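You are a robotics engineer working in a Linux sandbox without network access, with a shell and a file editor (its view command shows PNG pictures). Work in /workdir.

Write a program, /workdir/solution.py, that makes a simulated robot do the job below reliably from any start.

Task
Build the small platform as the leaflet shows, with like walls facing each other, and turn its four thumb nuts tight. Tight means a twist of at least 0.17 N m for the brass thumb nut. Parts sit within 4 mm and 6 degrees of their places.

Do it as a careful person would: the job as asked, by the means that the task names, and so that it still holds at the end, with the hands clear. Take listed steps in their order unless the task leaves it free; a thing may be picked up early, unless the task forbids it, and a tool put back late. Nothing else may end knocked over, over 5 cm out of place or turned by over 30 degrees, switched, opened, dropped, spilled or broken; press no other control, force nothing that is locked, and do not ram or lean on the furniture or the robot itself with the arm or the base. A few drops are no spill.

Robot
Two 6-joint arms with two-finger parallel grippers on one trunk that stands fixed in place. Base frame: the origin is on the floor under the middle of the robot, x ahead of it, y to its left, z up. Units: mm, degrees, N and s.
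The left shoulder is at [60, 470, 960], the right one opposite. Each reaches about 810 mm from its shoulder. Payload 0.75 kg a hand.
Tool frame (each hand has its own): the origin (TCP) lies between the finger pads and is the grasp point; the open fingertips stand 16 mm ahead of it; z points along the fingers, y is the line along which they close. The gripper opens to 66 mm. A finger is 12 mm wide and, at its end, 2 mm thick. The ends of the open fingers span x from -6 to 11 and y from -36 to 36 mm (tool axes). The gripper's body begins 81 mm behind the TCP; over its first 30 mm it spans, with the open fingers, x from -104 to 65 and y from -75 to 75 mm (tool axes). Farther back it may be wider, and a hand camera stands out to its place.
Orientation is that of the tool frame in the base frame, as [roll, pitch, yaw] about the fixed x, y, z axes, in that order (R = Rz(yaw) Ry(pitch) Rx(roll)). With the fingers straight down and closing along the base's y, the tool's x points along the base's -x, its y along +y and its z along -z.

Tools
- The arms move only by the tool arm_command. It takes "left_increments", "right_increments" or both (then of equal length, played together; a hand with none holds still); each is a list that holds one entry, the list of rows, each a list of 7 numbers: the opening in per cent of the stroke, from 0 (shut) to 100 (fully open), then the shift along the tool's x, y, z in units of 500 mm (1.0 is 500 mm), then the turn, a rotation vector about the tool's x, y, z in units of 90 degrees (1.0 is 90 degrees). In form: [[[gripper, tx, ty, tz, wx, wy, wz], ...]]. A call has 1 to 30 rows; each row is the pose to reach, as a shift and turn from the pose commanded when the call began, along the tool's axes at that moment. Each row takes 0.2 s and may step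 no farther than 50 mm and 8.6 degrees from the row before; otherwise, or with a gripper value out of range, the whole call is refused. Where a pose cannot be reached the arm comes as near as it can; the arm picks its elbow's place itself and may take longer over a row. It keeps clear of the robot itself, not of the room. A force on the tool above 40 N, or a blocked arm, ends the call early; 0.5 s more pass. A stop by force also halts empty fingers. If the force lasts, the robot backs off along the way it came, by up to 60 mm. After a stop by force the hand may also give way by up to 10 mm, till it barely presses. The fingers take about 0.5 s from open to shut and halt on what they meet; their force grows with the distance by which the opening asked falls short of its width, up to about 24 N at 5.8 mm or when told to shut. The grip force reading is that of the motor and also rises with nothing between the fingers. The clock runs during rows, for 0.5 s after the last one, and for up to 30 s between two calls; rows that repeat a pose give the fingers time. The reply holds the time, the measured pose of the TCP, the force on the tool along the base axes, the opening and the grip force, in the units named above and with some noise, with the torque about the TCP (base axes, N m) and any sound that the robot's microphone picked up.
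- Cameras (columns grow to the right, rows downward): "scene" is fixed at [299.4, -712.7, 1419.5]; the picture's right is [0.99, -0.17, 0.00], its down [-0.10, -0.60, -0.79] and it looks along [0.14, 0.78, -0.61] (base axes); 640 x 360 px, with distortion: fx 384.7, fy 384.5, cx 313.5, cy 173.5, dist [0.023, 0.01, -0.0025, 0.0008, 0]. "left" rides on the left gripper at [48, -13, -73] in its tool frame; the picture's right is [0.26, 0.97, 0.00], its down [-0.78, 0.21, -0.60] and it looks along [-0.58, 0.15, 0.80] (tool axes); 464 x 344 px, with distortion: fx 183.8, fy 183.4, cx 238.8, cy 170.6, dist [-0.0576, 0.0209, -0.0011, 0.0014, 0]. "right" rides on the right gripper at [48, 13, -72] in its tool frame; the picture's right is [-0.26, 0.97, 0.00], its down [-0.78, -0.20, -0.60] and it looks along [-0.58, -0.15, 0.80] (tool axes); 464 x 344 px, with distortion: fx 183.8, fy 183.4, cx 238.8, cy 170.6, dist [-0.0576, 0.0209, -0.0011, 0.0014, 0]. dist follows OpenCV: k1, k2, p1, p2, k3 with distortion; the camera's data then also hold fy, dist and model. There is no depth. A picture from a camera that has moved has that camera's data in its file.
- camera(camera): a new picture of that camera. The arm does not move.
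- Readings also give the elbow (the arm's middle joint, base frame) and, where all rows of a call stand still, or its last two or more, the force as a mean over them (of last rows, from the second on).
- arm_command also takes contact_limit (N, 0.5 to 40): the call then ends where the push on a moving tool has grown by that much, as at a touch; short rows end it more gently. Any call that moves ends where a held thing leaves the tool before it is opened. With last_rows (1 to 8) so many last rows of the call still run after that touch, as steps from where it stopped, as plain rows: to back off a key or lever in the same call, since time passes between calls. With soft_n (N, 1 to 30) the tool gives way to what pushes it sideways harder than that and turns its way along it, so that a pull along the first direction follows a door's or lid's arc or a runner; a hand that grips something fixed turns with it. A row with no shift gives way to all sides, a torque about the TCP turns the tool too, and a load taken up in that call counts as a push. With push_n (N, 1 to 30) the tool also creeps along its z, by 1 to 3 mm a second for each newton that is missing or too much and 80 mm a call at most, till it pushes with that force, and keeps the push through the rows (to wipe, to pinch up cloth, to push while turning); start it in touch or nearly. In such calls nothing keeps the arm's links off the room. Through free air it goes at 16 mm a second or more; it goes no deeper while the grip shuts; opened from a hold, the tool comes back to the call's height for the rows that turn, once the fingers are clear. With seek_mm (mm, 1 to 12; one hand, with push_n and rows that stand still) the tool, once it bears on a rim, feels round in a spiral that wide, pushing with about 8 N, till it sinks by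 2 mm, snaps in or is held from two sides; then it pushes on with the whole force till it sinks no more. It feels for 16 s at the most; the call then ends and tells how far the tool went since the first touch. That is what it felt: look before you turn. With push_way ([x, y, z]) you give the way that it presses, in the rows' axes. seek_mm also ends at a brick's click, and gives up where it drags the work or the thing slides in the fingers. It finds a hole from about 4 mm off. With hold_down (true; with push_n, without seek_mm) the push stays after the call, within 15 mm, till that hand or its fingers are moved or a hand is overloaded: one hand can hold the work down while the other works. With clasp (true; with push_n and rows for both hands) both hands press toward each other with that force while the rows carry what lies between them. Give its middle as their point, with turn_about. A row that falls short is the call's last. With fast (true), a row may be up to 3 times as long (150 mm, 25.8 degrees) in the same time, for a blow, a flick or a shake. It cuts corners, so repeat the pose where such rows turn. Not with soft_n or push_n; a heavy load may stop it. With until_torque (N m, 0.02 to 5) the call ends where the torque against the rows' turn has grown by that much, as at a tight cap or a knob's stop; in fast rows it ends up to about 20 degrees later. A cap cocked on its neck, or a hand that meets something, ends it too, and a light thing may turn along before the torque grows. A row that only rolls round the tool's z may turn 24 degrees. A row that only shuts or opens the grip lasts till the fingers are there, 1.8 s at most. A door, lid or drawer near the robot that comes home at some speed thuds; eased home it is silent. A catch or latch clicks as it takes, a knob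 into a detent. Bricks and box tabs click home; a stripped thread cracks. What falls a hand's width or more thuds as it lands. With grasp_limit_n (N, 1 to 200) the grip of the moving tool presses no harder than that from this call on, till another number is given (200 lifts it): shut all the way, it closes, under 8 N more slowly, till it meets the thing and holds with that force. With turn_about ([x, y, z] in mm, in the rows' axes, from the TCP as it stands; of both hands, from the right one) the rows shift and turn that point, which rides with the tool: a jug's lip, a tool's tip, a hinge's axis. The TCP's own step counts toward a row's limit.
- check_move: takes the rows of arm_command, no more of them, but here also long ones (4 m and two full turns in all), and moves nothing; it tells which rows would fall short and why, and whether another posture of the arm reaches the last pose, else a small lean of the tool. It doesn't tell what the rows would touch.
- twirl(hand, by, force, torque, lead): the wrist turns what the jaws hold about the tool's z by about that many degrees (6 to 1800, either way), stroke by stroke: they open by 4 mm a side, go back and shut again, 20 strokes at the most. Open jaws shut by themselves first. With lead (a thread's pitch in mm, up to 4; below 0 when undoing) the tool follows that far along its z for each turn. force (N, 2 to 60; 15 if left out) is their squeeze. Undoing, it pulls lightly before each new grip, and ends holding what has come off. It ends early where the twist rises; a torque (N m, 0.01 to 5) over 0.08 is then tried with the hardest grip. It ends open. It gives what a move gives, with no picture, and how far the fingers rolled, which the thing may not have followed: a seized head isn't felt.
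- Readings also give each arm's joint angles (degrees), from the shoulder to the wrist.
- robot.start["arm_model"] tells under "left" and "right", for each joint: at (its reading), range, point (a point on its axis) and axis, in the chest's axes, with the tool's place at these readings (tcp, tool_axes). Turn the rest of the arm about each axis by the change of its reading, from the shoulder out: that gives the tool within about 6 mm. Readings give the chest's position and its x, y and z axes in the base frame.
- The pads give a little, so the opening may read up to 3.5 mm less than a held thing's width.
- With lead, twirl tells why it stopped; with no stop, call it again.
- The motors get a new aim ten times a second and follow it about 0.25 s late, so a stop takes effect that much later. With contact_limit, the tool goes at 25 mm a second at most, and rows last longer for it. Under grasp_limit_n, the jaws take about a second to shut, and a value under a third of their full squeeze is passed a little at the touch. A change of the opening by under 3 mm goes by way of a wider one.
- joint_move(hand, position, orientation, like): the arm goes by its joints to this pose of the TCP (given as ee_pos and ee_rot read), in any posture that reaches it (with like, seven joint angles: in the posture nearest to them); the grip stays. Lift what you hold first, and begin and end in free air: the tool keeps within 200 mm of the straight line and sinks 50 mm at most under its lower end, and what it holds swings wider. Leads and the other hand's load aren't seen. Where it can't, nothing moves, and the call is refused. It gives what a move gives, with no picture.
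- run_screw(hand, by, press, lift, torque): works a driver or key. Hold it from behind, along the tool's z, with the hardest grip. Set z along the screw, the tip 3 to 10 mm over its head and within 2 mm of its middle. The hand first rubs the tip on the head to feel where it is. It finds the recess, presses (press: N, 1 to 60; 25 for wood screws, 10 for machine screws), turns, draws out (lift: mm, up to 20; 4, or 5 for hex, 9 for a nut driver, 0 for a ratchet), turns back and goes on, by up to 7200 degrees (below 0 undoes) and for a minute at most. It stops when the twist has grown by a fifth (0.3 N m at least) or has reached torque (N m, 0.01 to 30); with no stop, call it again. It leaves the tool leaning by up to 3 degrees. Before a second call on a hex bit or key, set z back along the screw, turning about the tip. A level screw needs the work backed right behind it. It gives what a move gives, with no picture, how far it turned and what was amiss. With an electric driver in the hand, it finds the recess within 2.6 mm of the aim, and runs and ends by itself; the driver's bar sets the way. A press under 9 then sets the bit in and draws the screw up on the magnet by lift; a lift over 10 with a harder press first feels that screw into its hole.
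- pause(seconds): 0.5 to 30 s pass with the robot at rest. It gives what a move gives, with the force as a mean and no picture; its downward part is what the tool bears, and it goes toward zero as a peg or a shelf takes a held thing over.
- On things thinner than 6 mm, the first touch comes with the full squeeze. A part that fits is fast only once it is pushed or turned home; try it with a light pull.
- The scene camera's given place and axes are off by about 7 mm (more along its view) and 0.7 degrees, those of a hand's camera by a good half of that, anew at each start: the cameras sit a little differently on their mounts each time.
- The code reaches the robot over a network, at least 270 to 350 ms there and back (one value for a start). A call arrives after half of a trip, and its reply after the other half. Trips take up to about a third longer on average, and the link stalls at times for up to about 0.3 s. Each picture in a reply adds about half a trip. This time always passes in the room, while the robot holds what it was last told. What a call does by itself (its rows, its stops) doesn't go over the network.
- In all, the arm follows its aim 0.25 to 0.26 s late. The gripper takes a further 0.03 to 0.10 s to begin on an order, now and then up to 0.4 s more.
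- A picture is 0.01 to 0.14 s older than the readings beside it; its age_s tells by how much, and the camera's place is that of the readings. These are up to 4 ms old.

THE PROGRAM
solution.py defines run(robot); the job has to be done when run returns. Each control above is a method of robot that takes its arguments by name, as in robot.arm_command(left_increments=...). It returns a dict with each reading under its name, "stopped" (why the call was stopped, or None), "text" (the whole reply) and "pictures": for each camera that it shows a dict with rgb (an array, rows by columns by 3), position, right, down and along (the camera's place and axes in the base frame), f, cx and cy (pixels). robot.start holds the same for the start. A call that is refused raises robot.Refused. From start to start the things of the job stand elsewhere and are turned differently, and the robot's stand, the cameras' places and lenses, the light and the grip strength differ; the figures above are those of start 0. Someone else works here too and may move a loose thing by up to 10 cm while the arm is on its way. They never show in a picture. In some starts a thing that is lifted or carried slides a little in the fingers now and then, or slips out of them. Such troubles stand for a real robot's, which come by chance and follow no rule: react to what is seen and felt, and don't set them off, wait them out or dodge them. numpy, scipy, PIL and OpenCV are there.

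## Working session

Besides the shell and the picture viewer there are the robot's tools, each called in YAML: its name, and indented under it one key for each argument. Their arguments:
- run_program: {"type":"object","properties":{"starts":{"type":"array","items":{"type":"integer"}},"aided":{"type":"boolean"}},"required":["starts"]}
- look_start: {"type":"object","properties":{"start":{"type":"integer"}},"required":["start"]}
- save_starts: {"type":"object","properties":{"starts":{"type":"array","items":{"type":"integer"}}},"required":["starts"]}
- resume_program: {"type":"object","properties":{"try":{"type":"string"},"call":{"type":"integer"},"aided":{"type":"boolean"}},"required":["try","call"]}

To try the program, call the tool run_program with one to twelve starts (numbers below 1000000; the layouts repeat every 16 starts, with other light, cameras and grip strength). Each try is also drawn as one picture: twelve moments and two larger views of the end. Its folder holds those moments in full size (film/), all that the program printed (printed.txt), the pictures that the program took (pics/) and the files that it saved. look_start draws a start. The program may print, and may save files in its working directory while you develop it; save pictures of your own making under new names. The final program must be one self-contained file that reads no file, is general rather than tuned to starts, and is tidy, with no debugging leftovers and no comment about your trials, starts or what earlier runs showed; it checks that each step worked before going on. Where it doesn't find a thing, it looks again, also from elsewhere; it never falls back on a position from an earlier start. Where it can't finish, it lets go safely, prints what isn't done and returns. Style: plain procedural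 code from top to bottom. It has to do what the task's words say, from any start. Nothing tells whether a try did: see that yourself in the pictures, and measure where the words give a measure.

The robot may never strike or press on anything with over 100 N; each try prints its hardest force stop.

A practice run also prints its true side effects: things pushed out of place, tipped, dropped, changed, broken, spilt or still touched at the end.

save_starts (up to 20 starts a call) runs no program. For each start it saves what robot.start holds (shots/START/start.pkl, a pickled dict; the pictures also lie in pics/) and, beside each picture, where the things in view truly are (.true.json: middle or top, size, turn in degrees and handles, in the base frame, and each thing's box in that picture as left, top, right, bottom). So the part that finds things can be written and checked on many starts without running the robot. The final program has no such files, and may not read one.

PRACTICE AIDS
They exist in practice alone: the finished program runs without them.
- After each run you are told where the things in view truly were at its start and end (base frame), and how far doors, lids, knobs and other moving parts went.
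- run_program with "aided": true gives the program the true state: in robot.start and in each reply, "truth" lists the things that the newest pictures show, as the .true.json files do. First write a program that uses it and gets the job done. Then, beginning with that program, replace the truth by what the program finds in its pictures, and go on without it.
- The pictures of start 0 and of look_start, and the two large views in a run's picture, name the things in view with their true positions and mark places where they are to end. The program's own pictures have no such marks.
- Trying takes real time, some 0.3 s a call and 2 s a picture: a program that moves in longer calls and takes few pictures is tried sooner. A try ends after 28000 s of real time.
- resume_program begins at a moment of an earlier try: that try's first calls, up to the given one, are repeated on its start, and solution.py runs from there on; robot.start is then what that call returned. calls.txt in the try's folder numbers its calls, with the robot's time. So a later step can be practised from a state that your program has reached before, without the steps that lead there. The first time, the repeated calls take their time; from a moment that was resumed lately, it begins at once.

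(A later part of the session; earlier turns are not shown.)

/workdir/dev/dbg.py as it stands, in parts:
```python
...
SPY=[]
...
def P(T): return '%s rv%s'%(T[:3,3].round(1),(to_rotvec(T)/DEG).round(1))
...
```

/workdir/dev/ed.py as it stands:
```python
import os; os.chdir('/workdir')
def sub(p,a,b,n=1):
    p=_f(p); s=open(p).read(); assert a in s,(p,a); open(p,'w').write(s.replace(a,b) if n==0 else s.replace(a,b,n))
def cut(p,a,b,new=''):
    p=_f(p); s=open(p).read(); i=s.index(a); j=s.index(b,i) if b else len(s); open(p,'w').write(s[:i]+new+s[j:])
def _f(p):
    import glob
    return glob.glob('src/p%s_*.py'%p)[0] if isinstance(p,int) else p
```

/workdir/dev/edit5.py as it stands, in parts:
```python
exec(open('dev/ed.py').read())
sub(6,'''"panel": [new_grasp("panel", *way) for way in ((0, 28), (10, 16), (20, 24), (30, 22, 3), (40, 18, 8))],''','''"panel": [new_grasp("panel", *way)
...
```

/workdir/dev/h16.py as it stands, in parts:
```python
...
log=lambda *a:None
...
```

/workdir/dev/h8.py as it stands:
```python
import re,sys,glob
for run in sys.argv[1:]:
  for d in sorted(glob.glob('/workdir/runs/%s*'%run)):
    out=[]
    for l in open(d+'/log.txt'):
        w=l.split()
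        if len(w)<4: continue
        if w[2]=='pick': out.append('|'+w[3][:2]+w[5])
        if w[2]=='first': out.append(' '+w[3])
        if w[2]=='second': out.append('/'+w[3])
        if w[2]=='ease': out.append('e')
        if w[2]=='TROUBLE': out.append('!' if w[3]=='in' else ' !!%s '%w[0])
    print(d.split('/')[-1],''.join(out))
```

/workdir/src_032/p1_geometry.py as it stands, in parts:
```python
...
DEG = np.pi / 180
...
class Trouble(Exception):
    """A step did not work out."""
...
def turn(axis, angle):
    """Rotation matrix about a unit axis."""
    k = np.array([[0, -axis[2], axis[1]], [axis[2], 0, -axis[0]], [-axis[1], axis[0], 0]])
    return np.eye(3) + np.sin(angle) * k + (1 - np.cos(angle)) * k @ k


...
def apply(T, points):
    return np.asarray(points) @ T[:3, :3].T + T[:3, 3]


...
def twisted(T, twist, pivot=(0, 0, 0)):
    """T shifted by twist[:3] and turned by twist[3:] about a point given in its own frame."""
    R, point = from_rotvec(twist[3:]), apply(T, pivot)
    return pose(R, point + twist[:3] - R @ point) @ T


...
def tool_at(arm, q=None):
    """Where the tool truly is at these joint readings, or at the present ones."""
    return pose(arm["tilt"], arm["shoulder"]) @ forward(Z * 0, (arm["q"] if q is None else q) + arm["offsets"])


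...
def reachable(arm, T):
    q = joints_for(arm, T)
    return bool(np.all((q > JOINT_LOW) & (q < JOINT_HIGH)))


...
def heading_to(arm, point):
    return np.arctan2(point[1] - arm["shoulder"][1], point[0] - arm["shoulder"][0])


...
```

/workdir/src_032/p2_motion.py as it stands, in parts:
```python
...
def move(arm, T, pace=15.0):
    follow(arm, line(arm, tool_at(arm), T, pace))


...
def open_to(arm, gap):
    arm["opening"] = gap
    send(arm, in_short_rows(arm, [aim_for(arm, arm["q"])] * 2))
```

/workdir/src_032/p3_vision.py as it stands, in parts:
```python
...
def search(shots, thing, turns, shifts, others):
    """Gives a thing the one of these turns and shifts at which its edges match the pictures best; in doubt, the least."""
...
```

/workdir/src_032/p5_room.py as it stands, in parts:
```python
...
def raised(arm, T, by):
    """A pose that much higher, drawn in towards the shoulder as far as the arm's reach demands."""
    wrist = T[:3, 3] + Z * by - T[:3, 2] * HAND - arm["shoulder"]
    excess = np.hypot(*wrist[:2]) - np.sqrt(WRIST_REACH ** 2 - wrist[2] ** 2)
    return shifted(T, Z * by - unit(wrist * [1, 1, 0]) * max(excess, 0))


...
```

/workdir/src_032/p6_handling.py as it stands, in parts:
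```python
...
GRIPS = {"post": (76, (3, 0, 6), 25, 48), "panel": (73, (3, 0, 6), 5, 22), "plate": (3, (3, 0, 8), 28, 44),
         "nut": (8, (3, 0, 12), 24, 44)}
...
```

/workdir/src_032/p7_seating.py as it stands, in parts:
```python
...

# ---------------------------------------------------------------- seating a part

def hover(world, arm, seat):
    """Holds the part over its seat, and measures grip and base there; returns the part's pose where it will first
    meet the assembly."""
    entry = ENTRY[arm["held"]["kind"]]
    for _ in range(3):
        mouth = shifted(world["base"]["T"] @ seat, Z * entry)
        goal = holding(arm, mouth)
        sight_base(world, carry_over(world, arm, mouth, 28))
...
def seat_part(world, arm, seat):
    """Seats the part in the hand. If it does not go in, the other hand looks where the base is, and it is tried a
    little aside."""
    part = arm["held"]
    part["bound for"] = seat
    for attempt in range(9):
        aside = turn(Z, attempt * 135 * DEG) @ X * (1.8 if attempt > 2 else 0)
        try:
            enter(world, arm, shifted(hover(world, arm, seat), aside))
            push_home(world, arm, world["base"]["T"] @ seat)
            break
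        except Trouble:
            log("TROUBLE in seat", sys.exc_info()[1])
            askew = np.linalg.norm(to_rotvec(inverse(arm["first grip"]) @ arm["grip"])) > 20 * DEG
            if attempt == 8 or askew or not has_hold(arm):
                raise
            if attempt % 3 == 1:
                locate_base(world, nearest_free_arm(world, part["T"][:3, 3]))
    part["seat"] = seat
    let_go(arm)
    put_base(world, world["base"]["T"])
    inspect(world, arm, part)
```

```bash
cd /workdir; cat dev/dbg.py; cat dev/build.sh dev/lg.sh dev/x20.py; python3 dev/h8.py 032
```

```text
# ---- dev hooks
import pickle, time, traceback, sys
np.set_printoptions(precision=2,suppress=True,linewidth=220)
class Spy:
    def __init__(s,robot):
        s.r=robot; s.start=robot.start; s.Refused=robot.Refused; s.n=0; s.t=robot.start.get('t',0); s.last={k:v for k,v in robot.start.items() if k not in('pictures','truth')}
        s.f=open('log.pkl','wb'); s.txt=open('log.txt','w'); s.truth=robot.start.get('truth',[]); s.truths=[s.truth]; s.tag=None
    def __getattr__(s,name):
        def f(**kw):
            r=getattr(s.r,name)(**kw); s.n+=1
            if 't' in r: s.t=r['t']; s.last={k:v for k,v in r.items() if k not in('pictures','truth')}
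            if name=='camera' and 'truth' in r: s.truth=r['truth']; s.truths.append(s.truth)
            if r.get('stopped'): log('STOPPED',name,r['stopped'])
            for l in r['text'].split('\n'):
                if not l.startswith(('left','right','chest','t:','taken','stops so far')): log('TEXT',l)
            rr=dict(r); rr['pictures']={c:{k:v for k,v in p.items() if k!='rgb'} for c,p in r.get('pictures',{}).items()}
            pickle.dump(dict(n=s.n,name=name,kw=kw,r=rr,tag=s.tag),s.f); s.f.flush()
            return r
        return f
SPY=[]
def log(*a):
    if SPY: print('[%d %.0fs]'%(SPY[0].n,SPY[0].t),*a,file=SPY[0].txt,flush=True)
    else: print(*a)
def P(T): return '%s rv%s'%(T[:3,3].round(1),(to_rotvec(T)/DEG).round(1))
def draw(shot,things,others=None,sc=2,gam=.7):
    im=(255*(shot['rgb'][...,::-1]/255.)**gam).astype(np.uint8)
    im=cv2.resize(im,None,fx=sc,fy=sc,interpolation=cv2.INTER_CUBIC)
    for c in cv2.findContours(shot['free'].astype(np.uint8),cv2.RETR_LIST,cv2.CHAIN_APPROX_SIMPLE)[0]: cv2.polylines(im,[(c*sc).astype(np.int32)],True,(255,100,0))
    for t in things:
        if t['edges'] is None: continue
        p,_=seen_edges(shot,t,things if others is None else others)
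        for u in project(shot,apply(t['T'],p)): cv2.circle(im,tuple(int(x) for x in((u+.5)*sc-.5)*16),12 if sc>1.2 else 6,(0,255,0),-1,16,4)
    return im
main=run
def run(robot):
    SPY.append(Spy(robot)); t0=time.process_time()
    try: main(SPY[0])
    except Exception:
        log(traceback.format_exc()); print('CRASH',traceback.format_exc().strip().split('\n')[-1])
    log('END cpu %.0f'%(time.process_time()-t0))
def checkpoint(world,name):
    w=dict(world); w['arms']=[{k:v for k,v in a.items() if k!='robot'} for a in world['arms']]
    w['things']=world['things']; pickle.dump(w,open('ck_%04d_%s.pkl'%(SPY[0].n,name),'wb')); log('CHECKPOINT',name)
def restore(robot,blob):
    w=pickle.loads(blob); w.setdefault('pulls',1); w['surveyed']=True
    for a in w['arms']: a['robot']=robot; a.setdefault('barred',[])
    for t in w['things']: t['edges']=EDGES.get(t['kind']); t['size']=SIZE.get(t['kind'])
    return w
def new_world_dev(robot):
    world={'arms':[new_arm(robot,n) for n in('left','right')],'things':[],'far edge':np.full(GRID.shape[1],900.)}
    for a in world['arms']: relax(a)
    return world
def snap(shot,things,others):
    if SPY:
        snap.k=getattr(snap,'k',0)+1
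        cv2.imwrite('snap_%04d_%03d.jpg'%(SPY[0].n,snap.k),draw(shot,things,[o for o in others if not(len(things)==1 and o is things[0])]))
def truth_of(robot,name):
    robot.camera(camera='scene'); return [(t['centre'],t['yaw'],t['tilt']) for t in robot.truth if name in t['name']]
def resumed(robot):
    w=restore(robot,BLOB); return w
def true_place(thing):
    if not SPY: return ''
    key={'post':'post','panel':'wall','plate':'top plate','nut':'nut','base':'platform base'}[thing['kind']]
    c=[t for t in SPY[0].truth if key in t['name']]
    if not c: return 'T?'
    m=middle_of(thing); t=min(c,key=lambda t:np.linalg.norm(m-t['centre'])); d=m-t['centre']
    return 'T(%.1f %.1f %.1f y%d t%d)'%(d[0],d[1],d[2] if key!='platform base' else 0,t['yaw'],t['tilt'])
#!/bin/sh
# build.sh [dev files...]
cd /workdir && cat src/p[0-9]*.py "$@" > solution.py && python3 -c "import ast;ast.parse(open('solution.py').read())" && wc -l solution.py
#!/bin/sh
# lg.sh run from to
awk -v a=$2 -v b=$3 '{n=substr($1,2)+0} n>=a && n<=b' /workdir/runs/$1/log.txt | grep -v -E "CHECKPOINT|nudge|awkward${4:+|$4}" | sed 's/np.float64//g; s/  */ /g; s/\[ /[/g; s/ \]/]/g; s/ [0-9]*s\]/]/' | cut -c1-170
# recovery practice with self-made drops
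def attempt(world,name,f):
    log('=====',name)
    try: f()
    except Trouble as e: log('TROUBLE',e)
def tidy(world):
    for _ in range(3):
        try:
            free_hands(world); look_again(world); log('missing',missing(world)); checkpoint(world,'go')
            for _ in range(4):
                bad=[p for k in('post','nut') for p in loose(world,k) if toppled(p)]
                if not bad: return log('ALL UPRIGHT',[(t['name'][-4:],t['tilt']) for t in truth_all(world) if t['tilt']>5 and 'leaf' not in t['name']])
                if not shift_one(world,[dict(part=bad[0],users=[])]): return log('NO PLAN',P(bad[0]['T']))
        except Trouble as e: log('TROUBLE in tidy',e)
def truth_all(world):
    SPY[0].camera(camera='scene'); return SPY[0].truth
def take(world,kind,tilt=None,part=None):
    o=[(c,k,a,p,T,n) for k,p in enumerate([part] if part else loose(world,kind)) for a in world['arms'] for n,(c,T) in ways_to_pick(world,a,p).items()
       if tilt is None or np.allclose(GRASPS[kind][n]['T'][:3,:3],pointing(0,tilt*DEG))]
    c,k,a,p,T,n=min(o,key=lambda x:x[0]); pick(world,a,p,T,n); p['shifts']=0; return a,p,n
def spot_for(world,a,p,n,posture):
    spots,costs=free_spots(world,p,[a],[])
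    o=[(costs[k]+c,T) for k in np.argsort(costs)[:12] for c,T in ways(world,a,p,spots[k]@posture,[n],25).values()]
    if not o: raise Trouble('no spot')
    return min(o,key=lambda x:x[0])[1]
def drop(world,kind,height,angle,way):
    a,p,n=take(world,kind,0); T=spot_for(world,a,p,n,np.eye(4))
    travel(world,a,twisted(holding(a,T,height),np.r_[0,0,0,turn(Z,way)@X*angle*DEG])); open_to(a,50); open_to(a,0)
def upend(world):
    a,p,n=take(world,'nut',45); put_down(world,a,spot_for(world,a,p,n,flat(0,0,np.pi,0)@on_its_side('nut')))
    a,p,n=take(world,'nut',135,p); put_down(world,a,spot_for(world,a,p,n,upside_down('nut'))); world['things']=all_but(world,p)
def plate_off(world):
    a,p,n=take(world,'plate'); open_to(a,44); open_to(a,0)
def main(robot):
    world={"arms": [], "things": [], "surveyed": False}; survey(world,robot)
    rng=np.random.default_rng(int(world['base']['T'][0,3]*100))
    for _ in range(2):
        attempt(world,'panel back',lambda:take(world,'panel',None,loose(world,'panel')[rng.integers(1,3)])); free_hands(world)
    attempt(world,'drop post',lambda:drop(world,'post',40,30,rng.uniform(0,6.3))); tidy(world)
    attempt(world,'drop nut',lambda:drop(world,'nut',60,35,rng.uniform(0,6.3))); tidy(world)
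    attempt(world,'upend nut',lambda:upend(world)); tidy(world)
    attempt(world,'plate off',lambda:plate_off(world)); tidy(world)
    attempt(world,'plate back',lambda:take(world,'plate')); free_hands(world)
032_start34 |po0|po0|po0! !![149 |po0 -4.4/-14.2|po0 -4.8/-14.6|po20 -5.6/-13.1 !![338  !![415  !![492  !![569  !![646 
032_start49 |nu0|po0 -5.1/-14.5e|po20 -5.2/-13.2e|po20 2.3! -0.1! -4.5/-13.2|po30 -4.2/-14.0|pa10 -1.3/-3.7! 0.6! 0.4! -4.9/-13.5|pa10 -8.2/-13.4|pa10 -5.5/-13.6|pa10 -3.0/-12.2|pl10 -5.3/-13.9|nu0 -6.1/-6.2|nu0 -5.2/-5.1|nu0 -4.2/-5.8|nu12 -4.1/-6.3
032_start51 |po0|nu0e|po0 -4.3/-13.5|po0 -5.3/-12.7|po30 1.0! -6.5/-14.0|po30 -6.2/-15.9|pa10 -3.9/-13.5|pa10 -3.7/-13.1|pa10 -4.2/-13.7|pa10 -9.2/-14.4|pl10 -5.0/-13.8|nu0 -4.6/-6.2|nu12 -3.4/-6.0|nu12 -3.9/-6.9|nu24 1.1! 1.1! 1.1! 0.6! 1.2! -4.9/-6.7
032_start52 |po10|po50|nu0|nu0|po0 -4.4/-13.4e|po10 -8.5/-15.5|po20 1.6! 1.5! -5.8/-15.7|po40 -6.4/-14.8e|pa10 -4.9/-12.3|pa20 -4.1/-17.6|pa10 -2.1/-12.7|pa10 -8.7/-15.8|pl10 -6.6/-13.0|nu0 -3.5/-5.4|nu12 -4.3/-6.2|nu12 0.8! -1.8/-6.7|nu24 -5.0/-6.9
032_start53 |po0|nu12|nu12|po0 -5.2/-16.8|po10 -5.1/-13.4|po10 -5.6/-12.8|po30 -5.4/-12.4|pa10 -3.3/-13.1|pa10 -8.1/-12.4|pa10 -4.1/-13.3|pa10 -4.8/-11.7|pl10 -5.1/-12.7|nu0 -4.1/-6.6|nu0 -3.3/-6.9|nu0 -4.7/-6.9|nu12 -3.7/-7.0
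032_start54 |po0|nu0|po0 -5.9/-16.3|po10 -8.5/-18.2|po20 -5.2/-12.2e|po30 -4.6/-12.4|nu50|pa10 -2.7/-13.9|pa10 -4.6/-15.9|pa10 -3.5/-12.6|pa20 -6.7/-16.9|pl20 -4.5/-12.7|nu0 !![480 |nu0 -4.0/-6.4|nu12 -3.1/-7.1|nu12 -3.8/-7.2|nu12 -4.6/-6.4
032_start55 |po0|po0|nu12|po0 -8.1/-14.0|po0 -6.3/-15.1|po10 -8.2/-15.5|po40 -5.2/-13.5e|pa10 -4.5/-14.2|pa10 -3.9/-12.7|pa10 -4.9/-13.4|pa10 -5.0/-13.6|pl20 !![453 |pl20 -8.6/-13.1|nu0 -4.5/-6.3|nu0 -4.7/-6.1|nu12 -4.2/-6.1|nu0 1.7! -4.7/-6.2
032_start57 |po0 -4.0/-13.4e|po0 -5.3/-14.3|po30 -5.7/-13.1|po30 -8.5/-11.8|pa10 -3.3/-14.7|pa10 -2.3/-11.7|pa10 -3.5/-11.5|pa10 -4.0/-13.3|pl10 -4.8/-15.5|nu0 0.4! -4.5/-7.1|nu0 -3.4/-7.2|nu0 -2.9/-7.3|nu0 -5.1/-6.7
032_start59 |po20 -5.3/-14.6|po20 -6.0/-15.4|po20 -6.3/-14.8|po30 0.9! -5.1/-14.8|pa10 -4.4/-14.4|pa10 -4.0/-12.3|pa10 -5.2/-13.5|pa10 -5.0/-13.9|pl40 -4.8/-13.0|nu0 -4.7/-7.3|nu0 -4.7/-6.0|nu0 1.1! -4.3/-6.0|nu0 -4.4/-5.7
032_start61 |po60|po0 -4.7/-13.4|po10 -6.5/-12.7|po10 -2.9/-13.3|po20 -7.4/-13.8|pa10 -3.2/-14.9|pa20 -10.8/-10.5|pa10 -2.3/-11.6|pa30 -3.6/-12.3|pl10 -6.9/-13.6|nu0 -5.3/-6.9|nu0 -3.7/-6.6|nu12 0.1! -2.1/-7.3|nu12 -2.1/-6.4
032_start62 |po10|po10|po0 -3.3/-12.8|po0 -5.1/-13.4e|po10 -5.7/-10.4|po30 -6.3/-13.4|pa10 -3.2/-15.4|pa10 0.2! -6.5/-12.5|pa10 -5.2/-12.7|pa10 -3.8/-11.4|pl10 -4.8/-13.1|nu0 0.3! -2.6/-6.7|nu0 -3.5/-6.7|nu12 -2.1/-6.3|nu12 -4.6/-6.8
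032_start63 |po50|po10 -3.6/-14.7|po10 -5.9/-13.4|po30 -5.6/-11.9|po30 -4.0/-13.7|pa10 -4.2/-15.4|pa20 -1.6/-2.1! -1.6/-2.3! 6.8! -4.6/-11.3ee|pa10 -3.2/-12.1|pa10 -3.1/-16.3|pl10 -6.5/-13.3|nu0 -2.4/-6.9|nu0 -4.4/-5.7|nu0 -3.6/-6.2|nu12 -3.0/-7.1
```

```bash
cd /workdir; grep -n "pick nut" runs/032_start51/log.txt | cut -c1-120; dev/lg.sh 032_start51 575 680 | head -90
```

```text
27:[85 199s] pick nut left 0 [313.3  56.5 740. ] rv[  0.    0.  -68.4] 0.9 [-0.2 -0.1  0. ] rv[0. 0. 0.] T(-4.9 1.7 0.0 
278:[461 1032s] pick nut left 0 [548.8 261.7 740. ] rv[  0.    0.  -23.3] 0.84 [ 0.  -0.5  0. ] rv[0. 0. 0.] T(-4.4 1.2 
299:[493 1096s] pick nut left 12 [520.8 153.8 740. ] rv[  0.    0.  -38.5] 0.85 [-0.3 -0.1  0. ] rv[0. 0. 0.] T(-5.5 0.9
322:[528 1168s] pick nut right 12 [ 585.2 -192.4  740. ] rv[ 0.   0.  38.4] 0.75 [-0.3  0.2  0. ] rv[0. 0. 0.] T(-6.2 0.
347:[564 1238s] pick nut right 24 [ 634.9 -160.1  740. ] rv[ 0.   0.  38.4] 0.72 [-0.3 -0.2  0. ] rv[0. 0. 0.] T(-5.3 0.
[577] grip 0.91 [-0.5 0.1 0.2] rv[0. 0. 0.] gap 22.5 T(-4.9 1.0 -0.0 y109 t1)
[577] base 262 0.84 [-0.1 -0.4 0.] rv[0. 0. -0.1]
[580] over [0.29 -0.98 3.88] [-0.6 -0.6 0.5]
[582] touch [1.98 2.68 0.67] [-0.6 -0.4 5.6]
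[583] grip 0.89 [-0.2 0. 0.1] rv[-0. -0.1 -0.] gap 22.5 T(-5.2 1.0 0.8 y109 t0)
[583] first 1.1
[583] TROUBLE in seat the nut does not go in
[588] grip 0.91 [-0.1 0. 0.] rv[0. 0.3 -0.] gap 22.5 T(-4.9 1.2 1.0 y109 t1)
[588] base 264 0.83 [0.1 0.1 0.] rv[0. 0. 0.]
[591] over [-0.38 -0.44 4.21] [-1.4 -3.3 -0.4]
[593] touch [2.45 3.52 0.85] [-0.4 -1.3 8.9]
[594] grip 0.91 [-0.1 -0. 0.1] rv[-0. 0.3 -0.] gap 22.5 T(-5.6 1.0 0.9 y109 t0)
[594] first 1.1
[594] TROUBLE in seat the nut does not go in
[601] locate left 3 0.85 [344. 22.5 740.] rv[0. 0. 60.4] moved [-0.4 -0.1 0.] rv[0. 0. 0.3] T(-4.0 1.5 0.0 y-30 t0)
[607] grip 0.9 [-0.1 0. 0.] rv[0. 0.2 0.] gap 22.5 T(-4.9 1.3 0.3 y109 t1)
[607] base 261 0.84 [0.2 0.3 0.] rv[0. 0. -0.2]
[610] over [0.11 0.16 4.78] [0.9 0.6 0.8]
[612] touch [1.53 3.49 0.89] [-0.3 -1. 6.]
[613] grip 0.91 [0.2 -0. -0.1] rv[-0. -0.3 -0.] gap 22.5 T(-5.5 1.2 0.8 y109 t1)
[613] first 1.1
[613] TROUBLE in seat the nut does not go in
[618] grip 0.91 [-0.1 0. 0.] rv[0. 0.1 0.] gap 22.5 T(-5.4 1.1 0.7 y109 t1)
[618] base 255 0.84 [0.1 -0.2 0.] rv[0. 0. -0.]
[621] over [-0.24 -0.14 4.76] [-0.7 0.2 1.5]
[623] touch [1.12 3.42 0.45] [-1.1 0. 7.1]
[624] grip 0.94 [0.1 -0. -0.] rv[0. -0.1 -0.] gap 22.5 T(-5.5 1.4 0.4 y109 t0)
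[624] first 0.6
[624] TROUBLE in seat the nut does not go in
[629] grip 0.89 [-0.4 0. -1.5] rv[-0. 0.3 0.] gap 22.4 T(-5.7 0.8 0.5 y107 t1)
[629] base 259 0.85 [0.2 0.2 0.] rv[0. 0. -0.1]
[631] over [-0.22 -0.09 5.5] [0.9 0.8 0.8]
[633] touch [2.2 2.49 0.93] [-2. -1.5 6.9]
[634] grip 0.92 [0.1 -0. -0.] rv[0. -0.1 -0.] gap 22.4 T(-5.8 1.4 0.9 y106 t0)
[634] first 1.2
[634] TROUBLE in seat the nut does not go in
[641] locate left 3 0.85 [343.9 22.3 740.] rv[0. 0. 60.4] moved [-0.8 -0.4 0.] rv[0. 0. 0.3] T(-4.1 1.3 0.0 y-30 t0)
[647] grip 0.9 [0.1 0. -0.1] rv[0. 0. 0.] gap 22.4 T(-5.2 1.6 0.4 y107 t1)
[647] base 258 0.85 [0.6 0.5 0.] rv[0. 0. -0.1]
[650] over [0.09 -0.67 4.15] [0. -1. 0.9]
[652] touch [-1.44 0.26 -4.98] [0.1 -0.5 0.3]
[653] grip 0.93 [-0.1 -0. 0.1] rv[-0. 0.1 -0.] gap 22.4 T(-5.2 0.9 1.1 y107 t1)
[653] first -4.9
[655] grip 0.95 [0.3 0. -0.1] rv[-0. -0.7 0.] gap 22.4 T(-5.3 1.2 0.2 y106 t0)
[655] second -6.7 [-3.7 -4.8 7.6]
[656] down -3 [-0.09 -0.71 0.22] [-4.3 -6.1 4.1]
[657] grip 0.94 [0.1 -0. -0.] rv[0. -0.6 -0.] gap 22.4 T(-5.1 1.3 0.2 y106 t0)
[665] locate right 3 0.77 [344. 22.7 740.] rv[0. 0. 60.3] moved [-0.3 -0.4 0.] rv[0. 0. 0.1] T(-4.0 1.7 0.0 y-30 t0)
[665] inspect nut 0.87 [-0.39 -0.26 0.04] T(-5.2 1.3 0.0 y106 t0)
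[667] base 406 0.79 [-0. 0.3 0.] rv[0. 0. -0.1]
[675] tighten right drag 0.027601590210531546
[678] nut 0.88 [367.89 -70.03 861.34] T(-6.1 1.0 -0.7 y106 t0) 0.1
```

```bash
cd /workdir; cat > dev/i1.py <<'E'
import re,glob,sys,numpy as np
def v(s): return np.array([float(x) for x in s.split()])
for d in sorted(sum([glob.glob('runs/%s_start*'%r) for r in sys.argv[1:]],[])):
    L=open(d+'/log.txt').read().split('\n'); cur=None;out=[]
    for l in L:
        m=re.search(r'\] pick (\w+) (\w+) (\d+)',l)
        if m:
            if any('!' in o for o in out): print(d[5:],cur,' '.join(out))
            cur=m.groups(); out=[]
        m=re.search(r'touch \[(.*?)\]',l)
        if m: t=v(m.group(1)); out.append('(%.1f %.1f %.1f)'%tuple(t))
        if 'TROUBLE in seat' in l and out: out[-1]+='!'
    if any('!' in o for o in out): print(d[5:],cur,' '.join(out))
E
python3 dev/i1.py 028 029 032
```

```text
028_start32 ('nut', 'right', '0') (-0.1 0.7 -2.7)! (1.0 0.9 -3.0)! (-0.3 0.5 -4.3)
028_start33 ('nut', 'left', '0') (1.6 -3.4 2.6)! (-0.1 1.2 -5.2)
028_start33 ('nut', 'left', '0') (0.6 -2.3 1.4)! (0.5 -2.1 1.5)! (-0.5 0.4 -4.6)
028_start38 ('panel', 'left', '10') (-1.2 -1.0 -3.4)! (-0.7 -0.1 -6.9)
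028_start38 ('panel', 'left', '10') (1.3 1.9 -2.7)! (0.6 -1.4 -4.3)
028_start38 ('nut', 'left', '12') (0.8 -0.9 -3.0)! (0.4 -0.6 -2.6)! (0.4 -0.5 -3.7)
028_start43 ('panel', 'left', '10') (2.1 0.9 -3.0)! (1.3 -1.3 -5.3)
028_start43 ('nut', 'left', '0') (1.4 -3.9 -0.6)! (0.9 -0.8 -4.8)
029_start34 ('post', 'left', '20') (2.5 -4.7 1.0)! (0.6 0.2 -5.0)
029_start36 ('post', 'right', '20') (0.5 -0.1 0.9)! (0.5 -1.3 -5.2)
029_start36 ('panel', 'left', '10') (0.9 -1.1 -0.9)! (0.7 -0.1 -6.0)
029_start36 ('nut', 'left', '24') (2.0 -2.0 0.4)! (1.0 -2.5 0.3)! (0.2 0.6 -3.8)
029_start39 ('nut', 'left', '0') (0.2 -1.6 0.3)! (0.5 0.1 -5.5)
029_start42 ('nut', 'right', '0') (-0.1 2.0 0.9)! (-0.1 -0.5 -3.5)
029_start44 ('panel', 'left', '10') (-2.7 -2.3 -3.6)! (-0.2 0.1 -4.1)
029_start48 ('panel', 'left', '20') (0.4 -1.4 -0.7)! (1.0 0.9 -5.0)
029_start48 ('nut', 'left', '12') (1.4 -1.7 0.1)! (-0.2 -0.4 -4.1)
032_start49 ('post', 'right', '20') (-0.7 0.1 1.9)! (0.4 -0.2 -0.1)! (-0.4 -0.9 -5.0)
032_start49 ('panel', 'left', '10') (3.2 -3.5 -1.8)! (1.0 -3.1 -1.7)! (1.7 -3.6 -0.6)! (-0.1 -1.1 -4.8)
032_start51 ('post', 'right', '30') (2.4 2.5 0.9)! (-2.1 -1.4 -6.7)
032_start51 ('nut', 'right', '24') (2.0 2.7 0.7)! (2.5 3.5 0.8)! (1.5 3.5 0.9)! (1.1 3.4 0.5)! (2.2 2.5 0.9)! (-1.4 0.3 -5.0)
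032_start52 ('post', 'right', '20') (1.4 1.7 1.2)! (2.0 0.2 1.2)! (-0.2 -0.8 -5.8)
032_start52 ('nut', 'left', '12') (1.3 -2.2 0.5)! (0.5 0.0 -1.9)
032_start55 ('nut', 'left', '0') (2.0 -1.3 1.4)! (-0.7 0.2 -4.7)
032_start57 ('nut', 'left', '0') (1.5 0.2 0.2)! (-0.6 -0.8 -4.7)
032_start59 ('post', 'left', '30') (3.6 -2.0 0.6)! (0.6 -0.4 -5.1)
032_start59 ('nut', 'left', '0') (2.0 -1.1 0.8)! (-0.8 -0.2 -4.3)
032_start61 ('nut', 'left', '12') (0.5 -1.9 -0.1)! (0.9 -0.6 -2.1)
032_start62 ('panel', 'left', '10') (-0.9 -2.2 -0.6)! (-1.3 0.6 -7.0)
032_start62 ('nut', 'left', '0') (0.7 -2.4 -0.1)! (1.1 -1.3 -2.8)
032_start63 ('panel', 'left', '20') (0.9 -1.3 -2.2)! (1.4 -0.0 -1.3)! (-0.7 0.0 -6.3)! (-0.9 -1.2 -4.2)
```

```bash
cd /workdir; cat > /tmp/e.py <<'E'
exec(open('dev/ed.py').read())
sub(7,'''    for attempt in range(9):
        aside = turn(Z, attempt * 135 * DEG) @ X * (1.8 if attempt > 2 else 0)
        try:
''','''    bearing = turn(Z, heading_to(arm, apply(world["base"]["T"], seat[:3, 3])))
    for attempt, aside in enumerate(ASIDES @ bearing.T):
        try:
''')
sub(7,'if attempt == 8 or','if attempt == len(ASIDES) - 1 or')
sub(7,'''# ---------------------------------------------------------------- seating a part

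''','''# ---------------------------------------------------------------- seating a part

# Where a part is aimed, attempt by attempt, with x pointing away from the shoulder. Under pressure the soft arm lets
# it slide outward.
ASIDES = np.array([[-0.6, 0, 0], [-2, 0, 0], [-0.6, 0, 0], [-1, 1.8, 0], [-1, -1.8, 0], [1, 0, 0], [-3, 0, 0],
                   [0.5, 2, 0], [0.5, -2, 0]])


''')
E
python3 /tmp/e.py; cat > dev/x23.py <<'E'
# whole job with self-made drops
_carry=carry_over; _pick=pick; STATE={'count':{},'plan':None,'fresh':False}
def pick(world,arm,part,T,number):
    _pick(world,arm,part,T,number); k=part['kind']; STATE['count'][k]=STATE['count'].get(k,0)+1; STATE['fresh']=True
def carry_over(world,arm,T,height):
    if STATE['plan'] is None:
        rng=STATE['rng']=np.random.default_rng(int(world['base']['T'][0,3]*100))
        STATE['plan']={'post':[rng.integers(1,3),rng.integers(4,7)],'nut':[rng.integers(1,3),rng.integers(4,6)],'plate':[1]}
    k=arm['held']['kind']; rng=STATE['rng']
    if STATE['fresh'] and STATE['count'][k] in STATE['plan'].get(k,[]):
        STATE['fresh']=False
        h=rng.uniform(10,100); T0=raised(arm,tool_at(arm),h); way=turn(Z,rng.uniform(0,6.3))@X
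        T1=twisted(T0,np.r_[0,0,0,way*rng.uniform(4,12)*DEG]); log('===== DROP',k,round(h+35),P(arm['held']['home']))
        move(arm,T1 if reachable(arm,T1) else T0); open_to(arm,GRIPS[k][3]); open_to(arm,0)
        SPY[0].camera(camera='scene'); log('  truth',[(t['centre'],t['tilt']) for t in SPY[0].truth if {'plate':'top plate'}.get(k,k) in t['name']])
        raise Trouble('practice drop')
    STATE['fresh']=False
    return _carry(world,arm,T,height)
E
dev/build.sh dev/dbg.py dev/x23.py
```

```text
2191 solution.py
```

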